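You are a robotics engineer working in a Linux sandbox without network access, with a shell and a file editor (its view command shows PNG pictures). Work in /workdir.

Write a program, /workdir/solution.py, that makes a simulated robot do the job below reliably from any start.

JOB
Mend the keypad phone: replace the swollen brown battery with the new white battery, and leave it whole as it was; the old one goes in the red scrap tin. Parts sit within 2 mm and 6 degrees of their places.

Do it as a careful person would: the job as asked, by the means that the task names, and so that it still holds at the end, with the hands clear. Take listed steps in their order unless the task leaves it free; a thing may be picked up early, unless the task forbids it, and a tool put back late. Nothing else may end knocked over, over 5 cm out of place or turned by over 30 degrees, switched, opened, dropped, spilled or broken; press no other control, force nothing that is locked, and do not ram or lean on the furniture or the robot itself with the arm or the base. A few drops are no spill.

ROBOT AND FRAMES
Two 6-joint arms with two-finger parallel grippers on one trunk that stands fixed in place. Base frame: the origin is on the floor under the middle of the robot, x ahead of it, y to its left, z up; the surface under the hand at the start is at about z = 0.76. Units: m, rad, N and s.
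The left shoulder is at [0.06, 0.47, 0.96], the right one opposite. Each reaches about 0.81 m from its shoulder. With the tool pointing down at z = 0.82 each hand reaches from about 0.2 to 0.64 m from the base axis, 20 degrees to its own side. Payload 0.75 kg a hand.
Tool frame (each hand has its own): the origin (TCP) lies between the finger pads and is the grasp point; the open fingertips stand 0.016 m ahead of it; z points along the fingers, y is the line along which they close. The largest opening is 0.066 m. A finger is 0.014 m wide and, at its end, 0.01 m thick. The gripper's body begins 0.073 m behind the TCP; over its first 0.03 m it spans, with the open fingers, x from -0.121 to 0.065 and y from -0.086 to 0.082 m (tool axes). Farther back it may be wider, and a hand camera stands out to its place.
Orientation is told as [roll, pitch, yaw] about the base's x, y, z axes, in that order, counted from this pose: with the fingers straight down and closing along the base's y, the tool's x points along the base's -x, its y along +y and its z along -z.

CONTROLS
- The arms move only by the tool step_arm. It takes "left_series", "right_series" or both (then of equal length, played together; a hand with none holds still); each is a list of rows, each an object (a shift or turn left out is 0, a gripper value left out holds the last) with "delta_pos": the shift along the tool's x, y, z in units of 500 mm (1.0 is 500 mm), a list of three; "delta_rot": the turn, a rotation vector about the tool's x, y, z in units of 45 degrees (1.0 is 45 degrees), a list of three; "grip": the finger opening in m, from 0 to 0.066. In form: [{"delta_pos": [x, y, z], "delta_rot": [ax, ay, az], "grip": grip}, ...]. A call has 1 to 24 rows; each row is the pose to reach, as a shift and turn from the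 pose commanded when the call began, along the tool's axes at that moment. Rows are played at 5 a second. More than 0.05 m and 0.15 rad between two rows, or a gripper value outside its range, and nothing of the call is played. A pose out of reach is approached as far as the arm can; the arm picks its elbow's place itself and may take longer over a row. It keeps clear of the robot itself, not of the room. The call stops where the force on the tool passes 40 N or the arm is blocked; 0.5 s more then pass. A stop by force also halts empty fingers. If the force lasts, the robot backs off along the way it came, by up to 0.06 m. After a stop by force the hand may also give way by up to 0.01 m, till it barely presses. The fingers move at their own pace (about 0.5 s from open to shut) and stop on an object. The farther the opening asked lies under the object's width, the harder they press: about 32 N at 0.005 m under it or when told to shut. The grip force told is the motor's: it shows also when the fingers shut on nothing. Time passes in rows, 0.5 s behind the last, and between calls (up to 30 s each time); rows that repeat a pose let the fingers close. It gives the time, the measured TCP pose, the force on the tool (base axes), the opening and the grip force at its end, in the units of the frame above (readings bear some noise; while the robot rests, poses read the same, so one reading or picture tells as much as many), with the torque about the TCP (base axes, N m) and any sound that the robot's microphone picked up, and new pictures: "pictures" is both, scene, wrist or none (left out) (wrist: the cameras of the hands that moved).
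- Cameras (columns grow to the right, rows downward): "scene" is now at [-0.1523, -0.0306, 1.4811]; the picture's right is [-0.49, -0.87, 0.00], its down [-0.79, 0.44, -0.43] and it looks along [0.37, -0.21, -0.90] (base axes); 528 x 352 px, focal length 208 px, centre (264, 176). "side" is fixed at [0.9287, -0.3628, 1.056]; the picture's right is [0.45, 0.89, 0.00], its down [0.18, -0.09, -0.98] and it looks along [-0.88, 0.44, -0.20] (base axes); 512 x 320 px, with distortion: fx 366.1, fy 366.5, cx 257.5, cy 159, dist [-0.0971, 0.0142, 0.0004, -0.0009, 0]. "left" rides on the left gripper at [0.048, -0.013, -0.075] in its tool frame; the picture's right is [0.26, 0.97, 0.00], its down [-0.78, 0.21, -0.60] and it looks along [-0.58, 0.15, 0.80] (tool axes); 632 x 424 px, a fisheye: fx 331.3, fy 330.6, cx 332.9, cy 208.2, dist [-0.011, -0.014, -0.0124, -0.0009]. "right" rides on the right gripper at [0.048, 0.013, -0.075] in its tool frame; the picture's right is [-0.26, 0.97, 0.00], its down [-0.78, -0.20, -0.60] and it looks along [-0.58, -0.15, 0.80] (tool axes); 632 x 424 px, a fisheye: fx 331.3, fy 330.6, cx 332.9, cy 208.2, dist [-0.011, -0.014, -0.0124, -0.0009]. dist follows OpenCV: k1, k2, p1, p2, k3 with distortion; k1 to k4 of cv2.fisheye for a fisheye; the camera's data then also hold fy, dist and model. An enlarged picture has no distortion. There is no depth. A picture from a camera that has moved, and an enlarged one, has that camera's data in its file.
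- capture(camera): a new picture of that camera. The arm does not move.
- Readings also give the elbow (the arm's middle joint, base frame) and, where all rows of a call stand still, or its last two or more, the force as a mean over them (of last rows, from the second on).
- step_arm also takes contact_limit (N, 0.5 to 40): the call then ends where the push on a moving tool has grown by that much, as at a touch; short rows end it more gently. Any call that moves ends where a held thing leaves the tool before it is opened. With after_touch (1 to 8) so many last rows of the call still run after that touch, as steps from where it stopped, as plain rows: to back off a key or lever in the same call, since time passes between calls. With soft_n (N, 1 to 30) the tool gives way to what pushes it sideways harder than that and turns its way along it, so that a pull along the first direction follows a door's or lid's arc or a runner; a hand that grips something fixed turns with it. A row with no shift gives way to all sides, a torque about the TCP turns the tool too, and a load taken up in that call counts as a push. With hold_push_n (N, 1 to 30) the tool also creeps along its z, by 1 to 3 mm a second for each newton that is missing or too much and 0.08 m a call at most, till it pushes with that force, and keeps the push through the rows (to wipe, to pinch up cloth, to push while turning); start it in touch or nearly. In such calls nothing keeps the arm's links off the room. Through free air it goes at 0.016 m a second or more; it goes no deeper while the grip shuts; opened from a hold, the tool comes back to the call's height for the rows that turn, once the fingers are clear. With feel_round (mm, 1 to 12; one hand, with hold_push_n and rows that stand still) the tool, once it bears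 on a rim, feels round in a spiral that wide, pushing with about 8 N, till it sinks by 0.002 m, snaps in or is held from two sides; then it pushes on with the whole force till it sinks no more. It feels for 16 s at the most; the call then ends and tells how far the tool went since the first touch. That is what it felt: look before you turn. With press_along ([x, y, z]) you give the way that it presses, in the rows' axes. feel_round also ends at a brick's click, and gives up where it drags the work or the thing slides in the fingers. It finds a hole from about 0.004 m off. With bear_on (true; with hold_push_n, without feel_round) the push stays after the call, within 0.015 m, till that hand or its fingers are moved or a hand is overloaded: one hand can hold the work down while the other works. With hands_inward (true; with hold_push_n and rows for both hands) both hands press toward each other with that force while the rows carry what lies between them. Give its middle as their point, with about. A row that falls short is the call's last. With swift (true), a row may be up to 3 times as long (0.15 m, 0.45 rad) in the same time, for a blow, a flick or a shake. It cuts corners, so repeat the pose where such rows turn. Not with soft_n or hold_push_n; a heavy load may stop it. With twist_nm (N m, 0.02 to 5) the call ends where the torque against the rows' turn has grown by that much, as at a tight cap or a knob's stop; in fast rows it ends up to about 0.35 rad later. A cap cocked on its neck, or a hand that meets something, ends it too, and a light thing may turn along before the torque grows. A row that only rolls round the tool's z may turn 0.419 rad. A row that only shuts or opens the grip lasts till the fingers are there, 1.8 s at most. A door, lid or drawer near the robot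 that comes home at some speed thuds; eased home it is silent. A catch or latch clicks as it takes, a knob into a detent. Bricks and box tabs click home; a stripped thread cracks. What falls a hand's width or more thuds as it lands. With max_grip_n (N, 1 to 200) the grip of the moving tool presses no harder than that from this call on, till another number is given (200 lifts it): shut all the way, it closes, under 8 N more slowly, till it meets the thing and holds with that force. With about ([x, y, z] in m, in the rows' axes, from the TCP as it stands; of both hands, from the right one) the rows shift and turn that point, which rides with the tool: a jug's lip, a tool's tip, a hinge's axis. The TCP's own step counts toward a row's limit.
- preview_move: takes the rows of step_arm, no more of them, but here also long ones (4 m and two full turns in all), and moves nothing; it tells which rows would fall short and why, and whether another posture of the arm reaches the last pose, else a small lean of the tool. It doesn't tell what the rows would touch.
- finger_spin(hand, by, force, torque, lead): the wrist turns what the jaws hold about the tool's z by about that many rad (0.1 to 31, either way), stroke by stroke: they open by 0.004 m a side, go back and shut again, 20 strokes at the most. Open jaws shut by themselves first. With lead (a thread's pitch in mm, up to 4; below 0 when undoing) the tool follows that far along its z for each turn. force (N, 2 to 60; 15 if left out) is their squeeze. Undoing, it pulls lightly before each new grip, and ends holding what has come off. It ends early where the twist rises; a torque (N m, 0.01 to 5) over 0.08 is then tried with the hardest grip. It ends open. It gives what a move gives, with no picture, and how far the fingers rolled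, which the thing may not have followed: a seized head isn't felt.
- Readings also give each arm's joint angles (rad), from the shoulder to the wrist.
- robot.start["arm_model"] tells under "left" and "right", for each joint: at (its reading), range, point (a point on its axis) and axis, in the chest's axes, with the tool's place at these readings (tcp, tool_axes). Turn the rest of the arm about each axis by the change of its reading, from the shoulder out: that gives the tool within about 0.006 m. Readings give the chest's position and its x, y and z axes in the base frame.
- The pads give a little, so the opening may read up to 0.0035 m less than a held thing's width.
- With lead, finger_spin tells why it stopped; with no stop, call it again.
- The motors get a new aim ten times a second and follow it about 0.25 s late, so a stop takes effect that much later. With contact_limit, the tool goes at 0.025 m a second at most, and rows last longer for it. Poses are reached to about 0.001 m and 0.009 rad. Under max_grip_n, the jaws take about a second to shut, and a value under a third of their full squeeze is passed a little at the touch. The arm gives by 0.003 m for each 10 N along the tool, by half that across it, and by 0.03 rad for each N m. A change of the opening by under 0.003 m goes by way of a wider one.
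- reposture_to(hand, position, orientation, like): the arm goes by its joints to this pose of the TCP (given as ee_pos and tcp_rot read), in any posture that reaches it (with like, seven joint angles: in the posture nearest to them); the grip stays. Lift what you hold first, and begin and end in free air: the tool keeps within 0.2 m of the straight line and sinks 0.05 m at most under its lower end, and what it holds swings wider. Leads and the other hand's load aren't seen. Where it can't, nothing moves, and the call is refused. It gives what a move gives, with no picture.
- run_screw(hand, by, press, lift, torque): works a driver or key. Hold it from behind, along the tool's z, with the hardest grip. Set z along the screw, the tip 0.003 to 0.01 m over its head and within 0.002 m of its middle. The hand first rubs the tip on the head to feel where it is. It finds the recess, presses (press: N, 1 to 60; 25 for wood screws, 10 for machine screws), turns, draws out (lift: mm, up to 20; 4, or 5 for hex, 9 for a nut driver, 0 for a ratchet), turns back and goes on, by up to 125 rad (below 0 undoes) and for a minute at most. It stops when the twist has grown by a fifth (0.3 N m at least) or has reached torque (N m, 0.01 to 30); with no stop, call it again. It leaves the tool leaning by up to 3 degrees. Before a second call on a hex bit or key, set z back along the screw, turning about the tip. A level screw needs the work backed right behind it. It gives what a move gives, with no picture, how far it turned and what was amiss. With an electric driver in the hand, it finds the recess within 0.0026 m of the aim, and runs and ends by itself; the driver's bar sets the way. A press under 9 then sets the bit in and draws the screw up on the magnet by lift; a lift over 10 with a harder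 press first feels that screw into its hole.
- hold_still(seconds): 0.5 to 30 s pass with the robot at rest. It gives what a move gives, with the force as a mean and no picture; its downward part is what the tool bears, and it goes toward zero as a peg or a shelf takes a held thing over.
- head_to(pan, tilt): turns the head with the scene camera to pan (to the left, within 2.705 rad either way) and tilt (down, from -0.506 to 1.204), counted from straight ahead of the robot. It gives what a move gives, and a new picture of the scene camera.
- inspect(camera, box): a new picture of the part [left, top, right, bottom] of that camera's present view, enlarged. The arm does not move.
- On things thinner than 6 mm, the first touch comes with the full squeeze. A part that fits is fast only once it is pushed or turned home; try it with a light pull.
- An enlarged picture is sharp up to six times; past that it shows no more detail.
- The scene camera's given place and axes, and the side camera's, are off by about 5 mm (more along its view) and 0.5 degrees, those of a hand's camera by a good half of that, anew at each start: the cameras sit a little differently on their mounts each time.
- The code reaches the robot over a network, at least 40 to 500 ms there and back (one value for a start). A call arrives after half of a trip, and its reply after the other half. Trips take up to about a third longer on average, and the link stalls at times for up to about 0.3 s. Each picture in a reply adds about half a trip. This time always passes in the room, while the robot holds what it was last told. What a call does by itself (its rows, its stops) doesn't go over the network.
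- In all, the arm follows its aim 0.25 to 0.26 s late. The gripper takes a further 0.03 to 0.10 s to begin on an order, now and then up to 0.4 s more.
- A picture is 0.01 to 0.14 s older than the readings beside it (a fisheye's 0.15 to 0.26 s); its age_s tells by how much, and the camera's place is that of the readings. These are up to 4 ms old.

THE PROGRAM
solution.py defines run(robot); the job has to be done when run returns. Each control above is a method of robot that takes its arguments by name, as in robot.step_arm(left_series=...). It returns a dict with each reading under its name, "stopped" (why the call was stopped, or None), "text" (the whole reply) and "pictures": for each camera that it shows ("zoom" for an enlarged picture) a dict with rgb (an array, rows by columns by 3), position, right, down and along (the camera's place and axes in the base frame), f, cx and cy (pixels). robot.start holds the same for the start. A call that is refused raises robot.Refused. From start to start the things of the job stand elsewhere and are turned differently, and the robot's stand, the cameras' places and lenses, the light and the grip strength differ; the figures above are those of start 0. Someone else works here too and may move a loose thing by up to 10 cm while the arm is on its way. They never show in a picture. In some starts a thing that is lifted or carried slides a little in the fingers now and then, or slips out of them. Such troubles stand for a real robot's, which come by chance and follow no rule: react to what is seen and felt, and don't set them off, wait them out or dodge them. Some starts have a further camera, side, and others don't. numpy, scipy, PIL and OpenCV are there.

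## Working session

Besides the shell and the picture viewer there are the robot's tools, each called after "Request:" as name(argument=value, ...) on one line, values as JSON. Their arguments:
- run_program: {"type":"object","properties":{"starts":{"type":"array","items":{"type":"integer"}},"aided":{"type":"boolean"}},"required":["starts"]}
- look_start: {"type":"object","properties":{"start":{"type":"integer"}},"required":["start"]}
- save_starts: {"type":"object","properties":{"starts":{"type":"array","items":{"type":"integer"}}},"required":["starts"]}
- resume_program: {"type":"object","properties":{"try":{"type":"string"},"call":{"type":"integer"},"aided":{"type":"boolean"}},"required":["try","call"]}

Start 0 reads:
clock: 0.0
left_ee_pos: [0.3358, 0.1088, 1.0399]
left_tcp_rot: [0.01, 0.008, -0.002]
left_contact_force: [-0.1, 0.2, -0.1]
left_ft_torque: [0.0, 0.01, -0.01]
left_opening: 0.066
left_gripper_force: 0.1
left_joint angles: [0.916, 0.346, 0.0, 1.168, 0.002, 1.642, 0.915]
left_elbow: [0.1556, 0.3445, 1.2232]
right_ee_pos: [0.3682, -0.1977, 1.0383]
right_tcp_rot: [-0.009, 0.009, 0.001]
right_contact_force: [0.2, -0.6, 0.4]
right_ft_torque: [0.03, -0.02, 0.01]
right_opening: 0.0658
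right_gripper_force: 0.0
right_joint angles: [0.723, 0.187, 0.0, 1.405, 0.0, 1.564, 0.721]
right_elbow: [0.1466, -0.3952, 1.2437]
chest position: [0.0006, 0.0002, 0.9596]
chest axes: [[1.0, -0.0002, 0.0], [0.0002, 1.0, 0.0], [0.0, 0.0, 1.0]]
head pan, tilt: [-0.51, 1.129]
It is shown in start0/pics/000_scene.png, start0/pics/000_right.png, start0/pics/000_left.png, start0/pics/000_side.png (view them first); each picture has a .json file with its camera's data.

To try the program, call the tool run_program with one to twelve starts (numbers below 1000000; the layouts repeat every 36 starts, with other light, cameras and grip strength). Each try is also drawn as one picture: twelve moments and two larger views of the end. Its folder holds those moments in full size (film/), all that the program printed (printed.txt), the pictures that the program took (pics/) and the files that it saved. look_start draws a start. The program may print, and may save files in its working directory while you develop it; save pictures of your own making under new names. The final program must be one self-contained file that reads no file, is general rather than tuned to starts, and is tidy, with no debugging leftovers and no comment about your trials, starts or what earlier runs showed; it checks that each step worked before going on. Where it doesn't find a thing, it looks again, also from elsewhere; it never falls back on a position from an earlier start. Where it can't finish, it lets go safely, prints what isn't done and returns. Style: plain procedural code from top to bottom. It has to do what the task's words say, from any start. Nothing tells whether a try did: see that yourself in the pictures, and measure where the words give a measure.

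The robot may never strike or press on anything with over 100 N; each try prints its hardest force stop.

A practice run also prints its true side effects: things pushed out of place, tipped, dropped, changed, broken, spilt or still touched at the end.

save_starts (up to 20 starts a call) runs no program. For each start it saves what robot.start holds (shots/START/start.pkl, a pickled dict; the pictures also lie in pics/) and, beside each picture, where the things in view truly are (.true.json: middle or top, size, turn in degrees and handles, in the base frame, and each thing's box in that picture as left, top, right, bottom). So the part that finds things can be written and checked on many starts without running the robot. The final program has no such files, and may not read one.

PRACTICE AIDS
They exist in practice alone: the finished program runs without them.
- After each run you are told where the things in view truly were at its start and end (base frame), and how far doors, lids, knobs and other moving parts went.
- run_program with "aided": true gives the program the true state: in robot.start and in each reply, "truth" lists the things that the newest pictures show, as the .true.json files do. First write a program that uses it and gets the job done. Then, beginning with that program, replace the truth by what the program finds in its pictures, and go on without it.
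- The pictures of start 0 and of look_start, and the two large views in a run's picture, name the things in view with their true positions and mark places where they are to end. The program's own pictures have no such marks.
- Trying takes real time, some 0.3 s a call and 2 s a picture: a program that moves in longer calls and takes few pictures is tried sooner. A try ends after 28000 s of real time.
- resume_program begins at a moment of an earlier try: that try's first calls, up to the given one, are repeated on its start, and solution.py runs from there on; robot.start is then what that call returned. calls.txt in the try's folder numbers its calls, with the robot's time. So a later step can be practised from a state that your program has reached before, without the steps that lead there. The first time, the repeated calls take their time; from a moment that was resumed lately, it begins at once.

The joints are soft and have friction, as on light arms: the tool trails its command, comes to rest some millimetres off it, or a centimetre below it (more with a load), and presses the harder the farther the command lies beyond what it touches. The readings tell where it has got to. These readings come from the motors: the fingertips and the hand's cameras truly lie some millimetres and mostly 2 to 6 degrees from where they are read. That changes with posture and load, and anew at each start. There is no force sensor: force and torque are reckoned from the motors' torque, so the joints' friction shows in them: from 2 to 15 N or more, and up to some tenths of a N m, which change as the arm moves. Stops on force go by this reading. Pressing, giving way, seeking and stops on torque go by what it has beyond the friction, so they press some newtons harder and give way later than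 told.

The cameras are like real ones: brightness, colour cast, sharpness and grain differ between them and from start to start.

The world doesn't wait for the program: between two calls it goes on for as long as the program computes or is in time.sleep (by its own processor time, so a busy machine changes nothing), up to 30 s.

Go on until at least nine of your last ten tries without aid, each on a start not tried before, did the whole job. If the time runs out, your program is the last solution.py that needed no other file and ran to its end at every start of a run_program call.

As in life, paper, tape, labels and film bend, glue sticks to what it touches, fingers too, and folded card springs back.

```bash
cd /workdir; ls -laR . | head -60; cat start0/pics/*.json
```

```text
.:
total 16
drwxr-xr-x  4 agent agent 4096 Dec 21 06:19 .
drwxr-xr-x 22 root  root  4096 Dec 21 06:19 ..
drwxr-xr-x  2 agent agent 4096 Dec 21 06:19 pics
drwxr-xr-x  3 agent agent 4096 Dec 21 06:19 start0

./pics:
total 8
drwxr-xr-x 2 agent agent 4096 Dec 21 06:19 .
drwxr-xr-x 4 agent agent 4096 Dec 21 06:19 ..

./start0:
total 12
drwxr-xr-x 3 agent agent 4096 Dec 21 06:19 .
drwxr-xr-x 4 agent agent 4096 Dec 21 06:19 ..
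drwxr-xr-x 2 agent agent 4096 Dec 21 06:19 pics

./start0/pics:
total 1160
drwxr-xr-x 2 agent agent   4096 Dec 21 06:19 .
drwxr-xr-x 3 agent agent   4096 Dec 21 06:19 ..
-rw-r--r-- 1 agent agent    273 Jan  1  1970 000_left.json
-rw-r--r-- 1 agent agent 340229 Jan  1  1970 000_left.png
-rw-r--r-- 1 agent agent    274 Jan  1  1970 000_right.json
-rw-r--r-- 1 agent agent 325948 Jan  1  1970 000_right.png
-rw-r--r-- 1 agent agent    201 Jan  1  1970 000_scene.json
-rw-r--r-- 1 agent agent 256784 Jan  1  1970 000_scene.png
-rw-r--r-- 1 agent agent    275 Jan  1  1970 000_side.json
-rw-r--r-- 1 agent agent 230492 Jan  1  1970 000_side.png
{"position": [0.2881, 0.0962, 1.115], "right": [-0.2563, 0.9666, 0.0096], "down": [0.7802, 0.201, 0.5923], "along": [0.5706, 0.1593, -0.8056], "f": 331.3, "cx": 332.9, "cy": 208.2, "fy": 330.6, "dist": [-0.011, -0.014, -0.0124, -0.0009], "model": "fisheye", "age_s": 0.166}{"position": [0.3204, -0.1847, 1.1135], "right": [0.256, 0.9666, -0.01], "down": [0.7798, -0.2004, 0.593], "along": [0.5711, -0.1597, -0.8051], "f": 331.3, "cx": 332.9, "cy": 208.2, "fy": 330.6, "dist": [-0.011, -0.014, -0.0124, -0.0009], "model": "fisheye", "age_s": 0.204}{"position": [-0.1523, -0.0306, 1.4811], "right": [-0.4882, -0.8727, 0.0], "down": [-0.7888, 0.4412, -0.4279], "along": [0.3735, -0.2089, -0.9038], "f": 207.7, "cx": 264.0, "cy": 176.0, "age_s": 0.026}{"position": [0.9287, -0.3628, 1.056], "right": [0.4462, 0.8949, 0.0], "down": [0.1811, -0.0903, -0.9793], "along": [-0.8764, 0.437, -0.2024], "f": 366.1, "cx": 257.5, "cy": 159.0, "fy": 366.5, "dist": [-0.0971, 0.0142, 0.0004, -0.0009, 0], "model": "radial", "age_s": 0.073}
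```

View /workdir/start0/pics/000_scene.png

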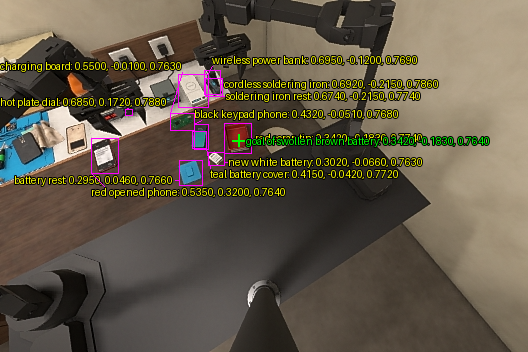

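View /workdir/start0/pics/000_right.png

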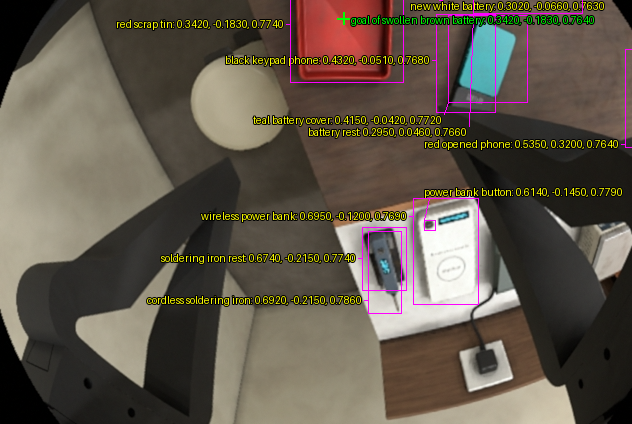

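View /workdir/start0/pics/000_left.png

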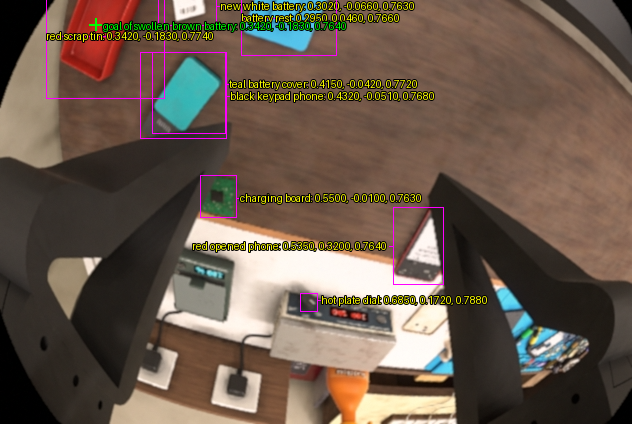

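View /workdir/start0/pics/000_side.png

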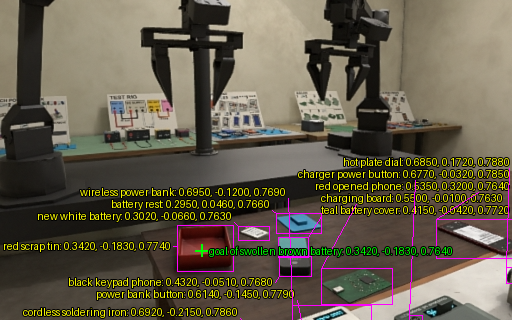

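Request:
save_starts(starts=[0,1,2,3,4,5,6,7,8,9,10,11,12,13,14,15,16,17,18,19])

```text
shots/0: start.pkl, pics/000_scene.true.json, pics/000_right.true.json, pics/000_left.true.json, pics/000_side.true.json
shots/1: start.pkl, pics/000_scene.true.json, pics/000_right.true.json, pics/000_left.true.json, pics/000_side.true.json
shots/2: start.pkl, pics/000_scene.true.json, pics/000_right.true.json, pics/000_left.true.json, pics/000_side.true.json
shots/3: start.pkl, pics/000_scene.true.json, pics/000_right.true.json, pics/000_left.true.json, pics/000_side.true.json
shots/4: start.pkl, pics/000_scene.true.json, pics/000_right.true.json, pics/000_left.true.json, pics/000_side.true.json
shots/5: start.pkl, pics/000_scene.true.json, pics/000_right.true.json, pics/000_left.true.json, pics/000_side.true.json
shots/6: start.pkl, pics/000_scene.true.json, pics/000_right.true.json, pics/000_left.true.json, pics/000_side.true.json
shots/7: start.pkl, pics/000_scene.true.json, pics/000_right.true.json, pics/000_left.true.json, pics/000_side.true.json
shots/8: start.pkl, pics/000_scene.true.json, pics/000_right.true.json, pics/000_left.true.json, pics/000_side.true.json
shots/9: start.pkl, pics/000_scene.true.json, pics/000_right.true.json, pics/000_left.true.json, pics/000_side.true.json
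shots/10: start.pkl, pics/000_scene.true.json, pics/000_right.true.json, pics/000_left.true.json, pics/000_side.true.json
shots/11: start.pkl, pics/000_scene.true.json, pics/000_right.true.json, pics/000_left.true.json, pics/000_side.true.json
shots/12: start.pkl, pics/000_scene.true.json, pics/000_right.true.json, pics/000_left.true.json, pics/000_side.true.json
shots/13: start.pkl, pics/000_scene.true.json, pics/000_right.true.json, pics/000_left.true.json, pics/000_side.true.json
shots/14: start.pkl, pics/000_scene.true.json, pics/000_right.true.json, pics/000_left.true.json, pics/000_side.true.json
shots/15: start.pkl, pics/000_scene.true.json, pics/000_right.true.json, pics/000_left.true.json, pics/000_side.true.json
shots/16: start.pkl, pics/000_scene.true.json, pics/000_right.true.json, pics/000_left.true.json, pics/000_side.true.json
shots/17: start.pkl, pics/000_scene.true.json, pics/000_right.true.json, pics/000_left.true.json, pics/000_side.true.json
shots/18: start.pkl, pics/000_scene.true.json, pics/000_right.true.json, pics/000_left.true.json, pics/000_side.true.json
shots/19: start.pkl, pics/000_scene.true.json, pics/000_right.true.json, pics/000_left.true.json, pics/000_side.true.json
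```

Request:
save_starts(starts=[20,21,22,23,24,25,26,27,28,29,30,31,32,33,34,35])

```text
shots/20: start.pkl, pics/000_scene.true.json, pics/000_right.true.json, pics/000_left.true.json, pics/000_side.true.json
shots/21: start.pkl, pics/000_scene.true.json, pics/000_right.true.json, pics/000_left.true.json, pics/000_side.true.json
shots/22: start.pkl, pics/000_scene.true.json, pics/000_right.true.json, pics/000_left.true.json, pics/000_side.true.json
shots/23: start.pkl, pics/000_scene.true.json, pics/000_right.true.json, pics/000_left.true.json, pics/000_side.true.json
shots/24: start.pkl, pics/000_scene.true.json, pics/000_right.true.json, pics/000_left.true.json, pics/000_side.true.json
shots/25: start.pkl, pics/000_scene.true.json, pics/000_right.true.json, pics/000_left.true.json, pics/000_side.true.json
shots/26: start.pkl, pics/000_scene.true.json, pics/000_right.true.json, pics/000_left.true.json, pics/000_side.true.json
shots/27: start.pkl, pics/000_scene.true.json, pics/000_right.true.json, pics/000_left.true.json, pics/000_side.true.json
shots/28: start.pkl, pics/000_scene.true.json, pics/000_right.true.json, pics/000_left.true.json, pics/000_side.true.json
shots/29: start.pkl, pics/000_scene.true.json, pics/000_right.true.json, pics/000_left.true.json, pics/000_side.true.json
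shots/30: start.pkl, pics/000_scene.true.json, pics/000_right.true.json, pics/000_left.true.json, pics/000_side.true.json
shots/31: start.pkl, pics/000_scene.true.json, pics/000_right.true.json, pics/000_left.true.json, pics/000_side.true.json
shots/32: start.pkl, pics/000_scene.true.json, pics/000_right.true.json, pics/000_left.true.json, pics/000_side.true.json
shots/33: start.pkl, pics/000_scene.true.json, pics/000_right.true.json, pics/000_left.true.json, pics/000_side.true.json
shots/34: start.pkl, pics/000_scene.true.json, pics/000_right.true.json, pics/000_left.true.json, pics/000_side.true.json
shots/35: start.pkl, pics/000_scene.true.json, pics/000_right.true.json, pics/000_left.true.json, pics/000_side.true.json
```

Request:
look_start(start=1)

```text
clock: 0.0
left_ee_pos: [0.3605, 0.2136, 1.036]
left_tcp_rot: [0.008, 0.01, -0.003]
left_contact_force: [0.7, 0.1, -0.2]
left_ft_torque: [0.0, -0.03, 0.01]
left_opening: 0.066
left_gripper_force: 0.0
left_joint angles: [0.707, 0.127, 0.0, 1.491, 0.0, 1.534, 0.705]
left_elbow: [0.1353, 0.4086, 1.2495]
right_ee_pos: [0.2808, -0.0705, 1.0601]
right_tcp_rot: [-0.013, 0.006, 0.002]
right_contact_force: [0.4, 0.5, 0.7]
right_ft_torque: [-0.01, 0.02, -0.03]
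right_opening: 0.066
right_gripper_force: 0.1
right_joint angles: [1.065, 0.365, 0.0, 1.07, 0.0, 1.723, 1.063]
right_elbow: [0.1384, -0.3264, 1.2191]
chest position: [0.0002, -0.0006, 0.96]
chest axes: [[1.0, -0.0002, 0.0], [0.0002, 1.0, 0.0], [0.0, 0.0, 1.0]]
head pan, tilt: [-0.251, 0.838]
pictures: runs/003_start1/pics/000_scene.png, runs/003_start1/pics/000_right.png, runs/003_start1/pics/000_left.png, runs/003_start1/pics/000_side.png
```

```bash
cd /workdir; nproc; free -g; python3 -c "
import pickle,sys
print(sys.version)
s=pickle.load(open('shots/0/start.pkl','rb'))
for k,v in s.items():
    if k=='pictures':
        for c,p in v.items(): print(c,{a:(b.shape if a=='rgb' else b) for a,b in p.items()})
    else: print(k,v)
"; cat shots/0/pics/000_scene.true.json; echo; ls shots/0/pics; python3 -c "import cv2,scipy,numpy;print(cv2.__version__,scipy.__version__,numpy.__version__)"; pip list 2>/dev/null
```

```text
2
               total        used        free      shared  buff/cache   available
Mem:               3           0           3           0           0           3
Swap:              0           0           0
3.13.15 (main, Aug  5 2026, 12:25:43) [GCC 15.3.0]
stopped None
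text clock: 0.0
left_ee_pos: [0.3358, 0.1088, 1.0399]
left_tcp_rot: [0.01, 0.008, -0.002]
left_contact_force: [-0.1, 0.2, -0.1]
left_ft_torque: [0.0, 0.01, -0.01]
left_opening: 0.066
left_gripper_force: 0.1
left_joint angles: [0.916, 0.346, 0.0, 1.168, 0.002, 1.642, 0.915]
left_elbow: [0.1556, 0.3445, 1.2232]
right_ee_pos: [0.3682, -0.1977, 1.0383]
right_tcp_rot: [-0.009, 0.009, 0.001]
right_contact_force: [0.2, -0.6, 0.4]
right_ft_torque: [0.03, -0.02, 0.01]
right_opening: 0.0658
right_gripper_force: 0.0
right_joint angles: [0.723, 0.187, 0.0, 1.405, 0.0, 1.564, 0.721]
right_elbow: [0.1466, -0.3952, 1.2437]
chest position: [0.0006, 0.0002, 0.9596]
chest axes: [[1.0, -0.0002, 0.0], [0.0002, 1.0, 0.0], [0.0, 0.0, 1.0]]
head pan, tilt: [-0.51, 1.129]
clock 0.0
left_ee_pos [0.3358, 0.1088, 1.0399]
left_tcp_rot [0.01, 0.008, -0.002]
left_contact_force [-0.1, 0.2, -0.1]
left_ft_torque [0.0, 0.01, -0.01]
left_opening 0.066
left_gripper_force 0.1
left_joint angles [0.916, 0.346, 0.0, 1.168, 0.002, 1.642, 0.915]
left_elbow [0.1556, 0.3445, 1.2232]
right_ee_pos [0.3682, -0.1977, 1.0383]
right_tcp_rot [-0.009, 0.009, 0.001]
right_contact_force [0.2, -0.6, 0.4]
right_ft_torque [0.03, -0.02, 0.01]
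right_opening 0.0658
right_gripper_force 0.0
right_joint angles [0.723, 0.187, 0.0, 1.405, 0.0, 1.564, 0.721]
right_elbow [0.1466, -0.3952, 1.2437]
chest position [0.0006, 0.0002, 0.9596]
chest axes [[1.0, -0.0002, 0.0], [0.0002, 1.0, 0.0], [0.0, 0.0, 1.0]]
head pan, tilt [-0.51, 1.129]
scene {'position': array([-0.1523, -0.0306,  1.4811]), 'right': array([-0.4882, -0.8727,  0.    ]), 'down': array([-0.7888,  0.4412, -0.4279]), 'along': array([ 0.3735, -0.2089, -0.9038]), 'f': 207.7, 'cx': 264.0, 'cy': 176.0, 'age_s': 0.026, 'rgb': (352, 528, 3)}
right {'position': array([ 0.3204, -0.1847,  1.1135]), 'right': array([ 0.256 ,  0.9666, -0.01  ]), 'down': array([ 0.7798, -0.2004,  0.593 ]), 'along': array([ 0.5711, -0.1597, -0.8051]), 'f': 331.3, 'cx': 332.9, 'cy': 208.2, 'fy': 330.6, 'dist': array([-0.011 , -0.014 , -0.0124, -0.0009]), 'model': 'fisheye', 'age_s': 0.204, 'rgb': (424, 632, 3)}
left {'position': array([0.2881, 0.0962, 1.115 ]), 'right': array([-0.2563,  0.9666,  0.0096]), 'down': array([0.7802, 0.201 , 0.5923]), 'along': array([ 0.5706,  0.1593, -0.8056]), 'f': 331.3, 'cx': 332.9, 'cy': 208.2, 'fy': 330.6, 'dist': array([-0.011 , -0.014 , -0.0124, -0.0009]), 'model': 'fisheye', 'age_s': 0.166, 'rgb': (424, 632, 3)}
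side {'position': array([ 0.9287, -0.3628,  1.056 ]), 'right': array([0.4462, 0.8949, 0.    ]), 'down': array([ 0.1811, -0.0903, -0.9793]), 'along': array([-0.8764,  0.437 , -0.2024]), 'f': 366.1, 'cx': 257.5, 'cy': 159.0, 'fy': 366.5, 'dist': array([-0.0971,  0.0142,  0.0004, -0.0009,  0.    ]), 'model': 'radial', 'age_s': 0.073, 'rgb': (320, 512, 3)}
{"time_s": 0.0, "things": [{"name": "black keypad phone", "centre": [0.432, -0.051, 0.768], "size": [0.05, 0.116, 0.016], "yaw": -119.0, "tilt": 0, "foot_top_z": [0.76, 0.776], "box": [194, 124, 208, 149]}, {"name": "new white battery", "centre": [0.302, -0.066, 0.763], "size": [0.034, 0.053, 0.006], "yaw": 111.0, "tilt": 0, "foot_top_z": [0.76, 0.765], "box": [208, 152, 224, 165]}, {"name": "teal battery cover", "centre": [0.415, -0.042, 0.772], "size": [0.05, 0.079, 0.008], "yaw": -119.0, "tilt": 0, "foot_top_z": [0.768, 0.776], "box": [192, 131, 206, 148]}, {"name": "tin", "top": [0.342, -0.183, 0.764], "size": [0.084, 0.114], "yaw": -106.0}, {"name": "red scrap tin", "centre": [0.342, -0.183, 0.774], "size": [0.09, 0.12, 0.028], "yaw": -106.0, "tilt": 0, "foot_top_z": [0.76, 0.788], "box": [224, 123, 251, 153]}, {"name": "battery rest", "centre": [0.295, 0.046, 0.766], "size": [0.07, 0.086, 0.012], "yaw": -96.0, "tilt": 0, "foot_top_z": [0.76, 0.772], "box": [179, 160, 202, 185]}, {"name": "power bank button", "centre": [0.614, -0.145, 0.779], "handles": [[0.614, -0.145, 0.78]], "moves": "slides", "axis": [0.0, 0.0, -1.0], "now": -0.0, "shut_open": [0.0, 0.002]}, {"name": "charging board", "centre": [0.55, -0.01, 0.763], "size": [0.09, 0.06, 0.006], "yaw": -86.0, "tilt": 0, "foot_top_z": [0.76, 0.766], "box": [170, 113, 194, 130]}, {"name": "cordless soldering iron", "centre": [0.692, -0.215, 0.786], "size": [0.175, 0.02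, 0.017], "yaw": 0.0, "tilt": 0, "foot_top_z": [0.778, 0.795], "box": [204, 70, 220, 94]}, {"name": "red opened phone", "centre": [0.535, 0.32, 0.764], "size": [0.073, 0.15, 0.008], "yaw": -90.0, "tilt": 0, "foot_top_z": [0.76, 0.768], "box": [91, 138, 118, 173]}, {"name": "soldering iron rest", "centre": [0.674, -0.215, 0.774], "size": [0.112, 0.044, 0.028], "yaw": 0.0, "tilt": 0, "foot_top_z": [0.76, 0.788], "box": [205, 78, 222, 96]}, {"name": "wireless power bank", "centre": [0.695, -0.12, 0.769], "size": [0.08, 0.19, 0.018], "yaw": -90.0, "tilt": 0, "foot_top_z": [0.76, 0.778], "box": [178, 74, 208, 107]}, {"name": "charger power button", "centre": [0.677, -0.032, 0.785], "handles": [[0.677, -0.032, 0.786]], "moves": "slides", "axis": [0.0, 0.0, -1.0], "now": -0.0, "shut_open": [0.0, 0.002]}, {"name": "hot plate dial", "centre": [0.685, 0.172, 0.788], "moves": "turns", "axis": [1.0, 0.0, 0.0], "pivot": [0.693, 0.172, 0.788], "now": -50.0, "shut_open": [-50.0, 50.0], "box": [125, 109, 132, 115]}]}
000_left.json
000_left.png
000_left.true.json
000_right.json
000_right.png
000_right.true.json
000_scene.json
000_scene.png
000_scene.true.json
000_side.json
000_side.png
000_side.true.json
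4.12.0 1.16.1 2.3.5
```

View /workdir/runs/003_start1/pics/000_scene.png

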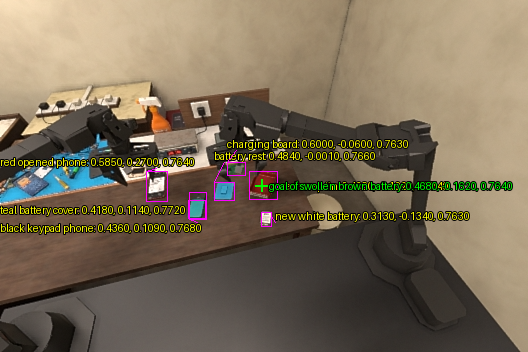

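```bash
cd /workdir; cat > tab.py <<'E'
import json,glob,pickle
for s in range(36):
    T={}
    for f in glob.glob(f'shots/{s}/pics/*.true.json'):
        for t in json.load(open(f))['things']: T[t['name']]=t
    st=pickle.load(open(f'shots/{s}/start.pkl','rb'))
    o=f'{s:2d} '
    for n,k in [('black keypad phone','ph'),('teal battery cover','cv'),('new white battery','nb'),('red scrap tin','tin'),('battery rest','rest'),('charging board','cb')]:
        t=T.get(n)
        o+= f"{k} {t['centre'][0]:.3f},{t['centre'][1]:+.3f},{t['centre'][2]:.3f} {t['yaw']:+4.0f}| " if t else f'{k} none | '
    print(o, list(st['pictures']).count('side'))
    if s==0: names=set(T)
    if set(T)-names: print('   ',set(T)-names); names|=set(T)
E
python3 tab.py
python3 - <<'E'
import pickle,numpy as np,cv2
ims=[]
for s in range(12):
    st=pickle.load(open(f'shots/{s}/start.pkl','rb'))
    ims.append(st['pictures']['scene']['rgb'])
m=np.vstack([np.hstack(ims[i*3:i*3+3]) for i in range(4)])
cv2.imwrite('pics/m_scene.png',m[...,::-1])
E
```

```text
 0 ph 0.432,-0.051,0.768 -119| cv 0.415,-0.042,0.772 -119| nb 0.302,-0.066,0.763 +111| tin 0.342,-0.183,0.774 -106| rest 0.295,+0.046,0.766  -96| cb 0.550,-0.010,0.763  -86|  1
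 1 ph 0.436,+0.109,0.768 -104| cv 0.418,+0.114,0.772 -104| nb 0.313,-0.134,0.763  +70| tin 0.468,-0.162,0.774 -121| rest 0.484,-0.001,0.766 -107| cb 0.600,-0.060,0.763  -86|  1
 2 ph 0.403,-0.037,0.768  -81| cv 0.385,-0.040,0.772  -81| nb 0.415,+0.163,0.763  +50| tin 0.338,-0.184,0.774 -101| rest 0.310,+0.079,0.766 -105| cb 0.550,-0.010,0.763  -86|  1
    {'soldering iron power button'}
 3 ph 0.476,-0.069,0.768 -125| cv 0.461,-0.058,0.772 -125| nb 0.531,+0.109,0.765  -51| tin 0.384,-0.135,0.774  +55| rest 0.557,+0.046,0.766 -111| cb 0.665,-0.184,0.763 -131|  1
 4 ph 0.426,-0.034,0.768  -89| cv 0.408,-0.035,0.772  -89| nb 0.380,+0.137,0.766  -16| tin 0.393,-0.138,0.774  -97| rest 0.438,+0.132,0.766  -75| cb none |  1
 5 ph 0.424,-0.063,0.768  -96| cv 0.406,-0.061,0.772  -96| nb 0.473,+0.147,0.763 -133| tin 0.477,-0.191,0.774 -106| rest 0.551,-0.015,0.766  -96| cb 0.650,-0.010,0.763  -86|  1
 6 ph 0.365,-0.085,0.768  -86| cv 0.346,-0.087,0.772  -86| nb 0.382,+0.060,0.766  -96| tin 0.357,-0.183,0.774  -86| rest 0.333,+0.084,0.766  -86| cb 0.600,-0.010,0.763  -86|  1
 7 ph 0.409,+0.026,0.768  -45| cv 0.396,+0.013,0.772  -45| nb 0.433,+0.109,0.767   +3| tin 0.463,-0.116,0.774  -86| rest 0.451,+0.151,0.766  -76| cb 0.600,+0.040,0.763  -86|  1
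 8 ph 0.350,-0.011,0.768 -118| cv 0.333,-0.003,0.772 -118| nb 0.491,+0.028,0.763  -53| tin 0.395,-0.135,0.774 -100| rest 0.431,+0.143,0.766  -61| cb 0.600,+0.040,0.763  -86|  1
 9 ph 0.393,-0.058,0.768 -101| cv 0.375,-0.055,0.772 -101| nb 0.433,+0.087,0.766 -147| tin 0.327,-0.176,0.774  -77| rest 0.395,+0.058,0.766  -62| cb 0.550,-0.010,0.763  -86|  1
10 ph 0.341,-0.015,0.768  -70| cv 0.324,-0.022,0.772  -70| nb 0.287,+0.116,0.763 +162| tin 0.458,-0.148,0.774  -97| rest 0.484,+0.060,0.766  -67| cb 0.600,+0.040,0.763  -86|  1
11 ph 0.407,-0.015,0.768  -91| cv 0.388,-0.015,0.772  -91| nb 0.422,+0.146,0.765  +54| tin 0.349,-0.126,0.774 -112| rest 0.448,+0.098,0.766  -66| cb 0.600,+0.040,0.763  -86|  1
12 ph 0.471,-0.179,0.768  -64| cv 0.454,-0.187,0.772  -64| nb 0.436,-0.100,0.763  -38| tin 0.310,-0.144,0.774   -1| rest 0.318,+0.050,0.766  -91| cb 0.600,-0.010,0.763  -86|  1
13 ph 0.504,+0.058,0.768  -91| cv 0.485,+0.059,0.772  -91| nb 0.353,+0.076,0.763 -113| tin 0.439,-0.074,0.774 +166| rest 0.456,+0.162,0.766 -110| cb none |  1
14 ph 0.500,-0.062,0.768 -130| cv 0.486,-0.050,0.772 -130| nb 0.539,+0.120,0.765  +15| tin 0.463,-0.217,0.774 -129| rest 0.558,+0.051,0.766 -134| cb 0.665,-0.184,0.763 -131|  1
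15 ph 0.382,+0.041,0.768  -73| cv 0.364,+0.035,0.772  -73| nb 0.482,+0.009,0.763   -1| tin 0.464,-0.093,0.774  -92| rest 0.420,+0.147,0.766  -76| cb none |  1
16 ph 0.455,-0.020,0.768  -56| cv 0.439,-0.031,0.772  -56| nb 0.349,+0.199,0.763  +77| tin 0.346,-0.158,0.774  -89| rest 0.334,+0.100,0.766  -99| cb 0.600,+0.040,0.763  -86|  1
17 ph 0.462,-0.145,0.768  -82| cv 0.443,-0.148,0.772  -82| nb 0.287,+0.084,0.763  +87| tin 0.271,-0.065,0.774   +3| rest 0.443,+0.000,0.766  -60| cb 0.550,-0.010,0.763  -86|  1
18 ph 0.339,-0.015,0.768  -86| cv 0.320,-0.016,0.772  -86| nb 0.425,+0.170,0.765 -162| tin 0.372,-0.133,0.774  -94| rest 0.429,+0.103,0.766 -113| cb 0.550,+0.040,0.763  -86|  1
19 ph 0.406,+0.013,0.768  -81| cv 0.387,+0.010,0.772  -81| nb 0.317,-0.119,0.763  -37| tin 0.485,-0.092,0.774  -92| rest 0.404,+0.121,0.766 -101| cb 0.600,+0.040,0.763  -86|  1
20 ph 0.326,-0.022,0.768  -96| cv 0.307,-0.020,0.772  -96| nb 0.422,+0.090,0.763 +170| tin 0.365,-0.139,0.774 -107| rest 0.311,+0.128,0.766 -105| cb 0.550,+0.040,0.763  -86|  1
21 ph 0.388,+0.029,0.768  -96| cv 0.370,+0.031,0.772  -96| nb 0.417,+0.122,0.763  -43| tin 0.467,-0.089,0.774  -84| rest 0.538,+0.139,0.766  -63| cb 0.650,+0.090,0.763  -86|  1
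22 ph 0.380,-0.045,0.768 -101| cv 0.362,-0.041,0.772 -101| nb 0.457,+0.056,0.763  +44| tin 0.409,-0.154,0.774  -84| rest 0.298,+0.068,0.766  -70| cb 0.550,-0.010,0.763  -86|  1
23 ph 0.435,-0.102,0.768  -83| cv 0.416,-0.105,0.772  -83| nb 0.323,-0.129,0.763  -77| tin 0.356,-0.223,0.774  -83| rest 0.320,+0.002,0.766 -114| cb 0.550,-0.060,0.763  -86|  1
24 ph 0.396,+0.056,0.768  -94| cv 0.377,+0.057,0.772  -94| nb 0.515,+0.035,0.763 +139| tin 0.428,-0.086,0.774  -69| rest 0.409,+0.168,0.766 -106| cb 0.650,+0.090,0.763  -86|  1
25 ph 0.448,+0.003,0.768 -133| cv 0.435,+0.015,0.772 -133| nb 0.529,+0.103,0.763 -133| tin 0.438,-0.165,0.774 +129| rest 0.540,-0.084,0.766 -131| cb 0.665,-0.184,0.763 -131|  1
26 ph 0.490,-0.049,0.768  -83| cv 0.471,-0.051,0.772  -83| nb 0.302,+0.049,0.771  -95| tin 0.312,-0.099,0.774  +27| rest 0.334,+0.062,0.766  -73| cb none |  1
27 ph 0.452,-0.047,0.768  -91| cv 0.434,-0.046,0.772  -91| nb 0.331,-0.160,0.763  -81| tin 0.477,-0.161,0.774  -61| rest 0.313,+0.052,0.766 -100| cb 0.600,-0.010,0.763  -86|  1
28 ph 0.402,-0.028,0.768  -77| cv 0.384,-0.032,0.772  -77| nb 0.405,+0.074,0.765 +115| tin 0.336,-0.135,0.774  -97| rest 0.348,+0.111,0.766  -91| cb none |  1
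29 ph 0.455,-0.065,0.768  -54| cv 0.440,-0.076,0.772  -54| nb 0.293,+0.034,0.763 -165| tin 0.441,-0.195,0.774  -95| rest 0.394,+0.057,0.766  -89| cb 0.600,-0.010,0.763  -86|  1
30 ph 0.338,-0.027,0.768  -74| cv 0.320,-0.032,0.772  -74| nb 0.385,+0.128,0.765 +164| tin 0.352,-0.137,0.774  -88| rest 0.445,+0.131,0.766 -112| cb 0.600,+0.040,0.763  -86|  1
31 ph 0.412,-0.070,0.768  -83| cv 0.394,-0.072,0.772  -83| nb 0.503,+0.062,0.769  +47| tin 0.491,-0.186,0.774  -80| rest 0.474,+0.090,0.766  -59| cb 0.650,-0.010,0.763  -86|  1
32 ph 0.344,-0.014,0.768 -135| cv 0.331,+0.000,0.772 -135| nb 0.362,+0.187,0.763  -36| tin 0.481,-0.088,0.774  -91| rest 0.488,+0.031,0.766  -58| cb 0.600,+0.040,0.763  -86|  1
33 ph 0.463,-0.058,0.768 -140| cv 0.451,-0.044,0.772 -140| nb 0.492,+0.078,0.763 +145| tin 0.407,-0.167,0.774 -115| rest 0.569,+0.027,0.766 -110| cb none |  1
34 ph 0.346,-0.012,0.768  -66| cv 0.329,-0.019,0.772  -66| nb 0.331,+0.125,0.763 +146| tin 0.393,-0.142,0.774  -99| rest 0.476,+0.038,0.766  -86| cb 0.600,+0.040,0.763  -86|  1
35 ph 0.447,+0.020,0.768  -92| cv 0.429,+0.021,0.772  -92| nb 0.341,+0.126,0.770 +143| tin 0.454,-0.107,0.774  -94| rest 0.377,+0.137,0.766  -80| cb 0.600,+0.040,0.763  -86|  1
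```

View /workdir/pics/m_scene.png

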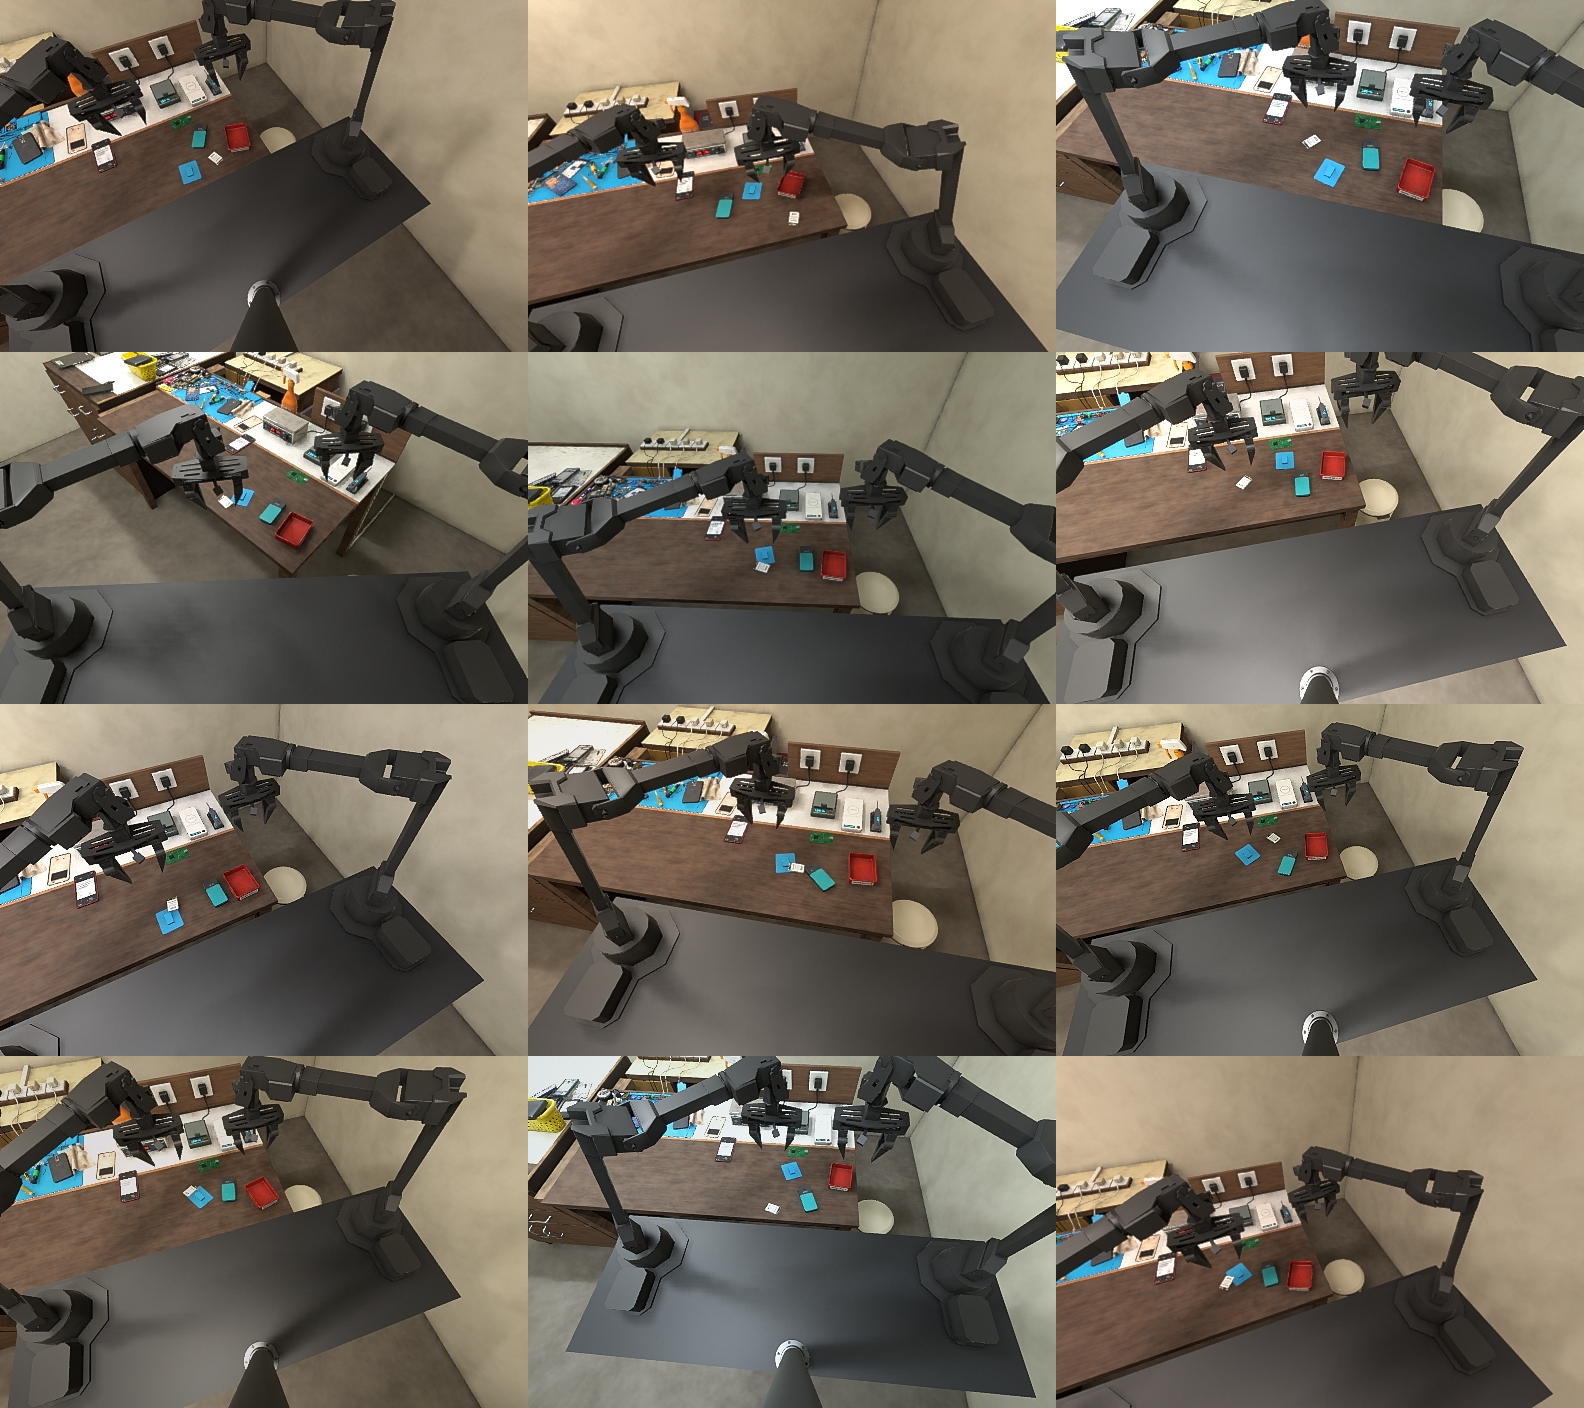

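```bash
cd /workdir; python3 -c "
import pickle,sys
s=pickle.load(open('shots/0/start.pkl','rb'))
print(s.keys())
print(s.get('arm_model'))
"
python3 - <<'E'
import json,glob
for s in [3,4,6,7,9,11,14,18,26,28,30,31,35]:
    T={}
    for f in glob.glob(f'shots/{s}/pics/*.true.json'):
        for t in json.load(open(f))['things']: T[t['name']]=t
    print(s,T['new white battery'])
E
cat > base.py <<'E'
import numpy as np, cv2, pickle, time
from scipy.spatial.transform import Rotation as Rot
R0 = np.diag([-1.0, 1.0, -1.0])
def rot_of(rpy): return Rot.from_euler('xyz', rpy).as_matrix() @ R0
def rpy_of(R): return Rot.from_matrix(R @ R0.T).as_euler('xyz')
CMD = {}
LAST = {}
def init(robot):
    LAST.update(robot.start)
    for h in ('left','right'):
        CMD[h] = [np.array(robot.start[h+'_ee_pos'],float), rot_of(robot.start[h+'_tcp_rot'])]
def rows_to(h, p, R, grip=None, step=0.03, turn=0.12, hold=0):
    p0,Rc = CMD[h]
    d = Rc.T @ (np.array(p)-p0); rv = Rot.from_matrix(Rc.T @ R).as_rotvec()
    n = int(max(1,np.ceil(np.linalg.norm(d)/step), np.ceil(np.linalg.norm(rv)/turn)))
    rows=[]
    for k in list(range(1,n+1))+[n]*hold:
        r={'delta_pos':list(d*k/n/0.5),'delta_rot':list(rv*k/n/(np.pi/4))}
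        if grip is not None: r['grip']=grip
        rows.append(r)
    return rows
def move(robot,h,p,R=None,grip=None,step=0.03,turn=0.12,hold=0,**kw):
    if R is None: R=CMD[h][1]
    while True:
        rows=rows_to(h,p,R,grip,step,turn,hold)
        part=rows[:24]
        r=robot.step_arm(**{h+'_series':part},**(kw if len(rows)<=24 else {k:v for k,v in kw.items() if k!='pictures'}))
        LAST.update(r)
        p0,Rc=CMD[h]
        if r['stopped']:
            print('STOP',r['stopped'])
            CMD[h]=[np.array(r[h+'_ee_pos'],float),rot_of(r[h+'_tcp_rot'])]
            return r
        CMD[h]=[p0+Rc@np.array(part[-1]['delta_pos'])*0.5, Rc@Rot.from_rotvec(np.array(part[-1]['delta_rot'])*np.pi/4).as_matrix()]
        if len(rows)<=24: return r
def truth(r): return {t['name']:t for t in r.get('truth',[])}
def rep(h,r,tag=''):
    print(tag,'t',r['clock'],'cmd',np.round(CMD[h][0],4),np.round(rpy_of(CMD[h][1]),3),'got',r[h+'_ee_pos'],r[h+'_tcp_rot'],'F',r[h+'_contact_force'],'op',r[h+'_opening'],r[h+'_gripper_force'])
E
cat > e1.py <<'E'
def run(robot):
    init(robot)
    print(robot.start.keys())
    print(robot.start.get('arm_model'))
    T=truth(robot.start)
    ph=np.array(T['black keypad phone']['centre']); yaw=np.radians(T['black keypad phone']['yaw']+90)
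    r=move(robot,'left',[0.33,0.30,1.04]); print(r['text'])
    h='right'
    for nm,yw in [('black keypad phone',yaw),('new white battery',0),('battery rest',0),('red scrap tin',0)]:
        c=np.array(T[nm]['centre'])
        for pitch,dist in [(0.0,0.07),(0.5,0.10)]:
            R=rot_of([0,pitch,yw])
            cam=np.array([0.048,0.013,-0.075]); al=np.array([-0.58,-0.15,0.8])
            p=c-R@(cam+al*(0.075+dist)*(1.15 if pitch==0 else 1))
            r=move(robot,h,p,R,hold=2,pictures='wrist'); rep(h,r,nm)
            z=robot.inspect(camera='right',box=[200,90,470,330])
            print({k:v for k,v in z['pictures']['zoom'].items() if k!='rgb'},z['pictures']['zoom']['rgb'].shape)
    print(z['text'])
    print(z.keys())
E
cat base.py e1.py > solution.py
```

```text
dict_keys(['stopped', 'text', 'clock', 'left_ee_pos', 'left_tcp_rot', 'left_contact_force', 'left_ft_torque', 'left_opening', 'left_gripper_force', 'left_joint angles', 'left_elbow', 'right_ee_pos', 'right_tcp_rot', 'right_contact_force', 'right_ft_torque', 'right_opening', 'right_gripper_force', 'right_joint angles', 'right_elbow', 'chest position', 'chest axes', 'head pan, tilt', 'pictures'])
None
3 {'name': 'new white battery', 'centre': [0.531, 0.109, 0.765], 'size': [0.034, 0.053, 0.006], 'yaw': -51.0, 'tilt': 8, 'foot_top_z': [0.76, 0.77], 'box': [292, 216, 327, 251]}
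4 {'name': 'new white battery', 'centre': [0.38, 0.137, 0.766], 'size': [0.034, 0.053, 0.006], 'yaw': -16.0, 'tilt': 6, 'foot_top_z': [0.76, 0.771], 'box': [324, 141, 374, 185]}
6 {'name': 'new white battery', 'centre': [0.382, 0.06, 0.766], 'size': [0.034, 0.053, 0.006], 'yaw': -96.0, 'tilt': 7, 'foot_top_z': [0.76, 0.773], 'box': [285, 109, 326, 156]}
7 {'name': 'new white battery', 'centre': [0.433, 0.109, 0.767], 'size': [0.034, 0.053, 0.006], 'yaw': 3.0, 'tilt': 7, 'foot_top_z': [0.76, 0.773], 'box': [207, 58, 263, 103]}
9 {'name': 'new white battery', 'centre': [0.433, 0.087, 0.766], 'size': [0.034, 0.053, 0.006], 'yaw': -147.0, 'tilt': 10, 'foot_top_z': [0.76, 0.772], 'box': [281, 96, 336, 135]}
11 {'name': 'new white battery', 'centre': [0.422, 0.146, 0.765], 'size': [0.034, 0.053, 0.006], 'yaw': 54.0, 'tilt': 5, 'foot_top_z': [0.76, 0.77], 'box': [346, 153, 391, 194]}
14 {'name': 'new white battery', 'centre': [0.539, 0.12, 0.765], 'size': [0.034, 0.053, 0.006], 'yaw': 15.0, 'tilt': 5, 'foot_top_z': [0.76, 0.77], 'box': [255, 214, 292, 235]}
18 {'name': 'new white battery', 'centre': [0.425, 0.17, 0.765], 'size': [0.034, 0.053, 0.006], 'yaw': -162.0, 'tilt': 4, 'foot_top_z': [0.76, 0.77], 'box': [315, 107, 365, 140]}
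26 {'name': 'new white battery', 'centre': [0.302, 0.049, 0.771], 'size': [0.034, 0.053, 0.006], 'yaw': -95.0, 'tilt': 16, 'foot_top_z': [0.76, 0.782], 'box': [250, 16, 297, 70]}
28 {'name': 'new white battery', 'centre': [0.405, 0.074, 0.765], 'size': [0.034, 0.053, 0.006], 'yaw': 115.0, 'tilt': 6, 'foot_top_z': [0.76, 0.77], 'box': [258, 123, 294, 164]}
30 {'name': 'new white battery', 'centre': [0.385, 0.128, 0.765], 'size': [0.034, 0.053, 0.006], 'yaw': 164.0, 'tilt': 8, 'foot_top_z': [0.76, 0.77], 'box': [259, 86, 315, 135]}
31 {'name': 'new white battery', 'centre': [0.503, 0.062, 0.769], 'size': [0.034, 0.053, 0.006], 'yaw': 47.0, 'tilt': 12, 'foot_top_z': [0.76, 0.778], 'box': [218, 145, 267, 186]}
35 {'name': 'new white battery', 'centre': [0.341, 0.126, 0.77], 'size': [0.034, 0.053, 0.006], 'yaw': 143.0, 'tilt': 15, 'foot_top_z': [0.76, 0.781], 'box': [268, 47, 319, 100]}
```

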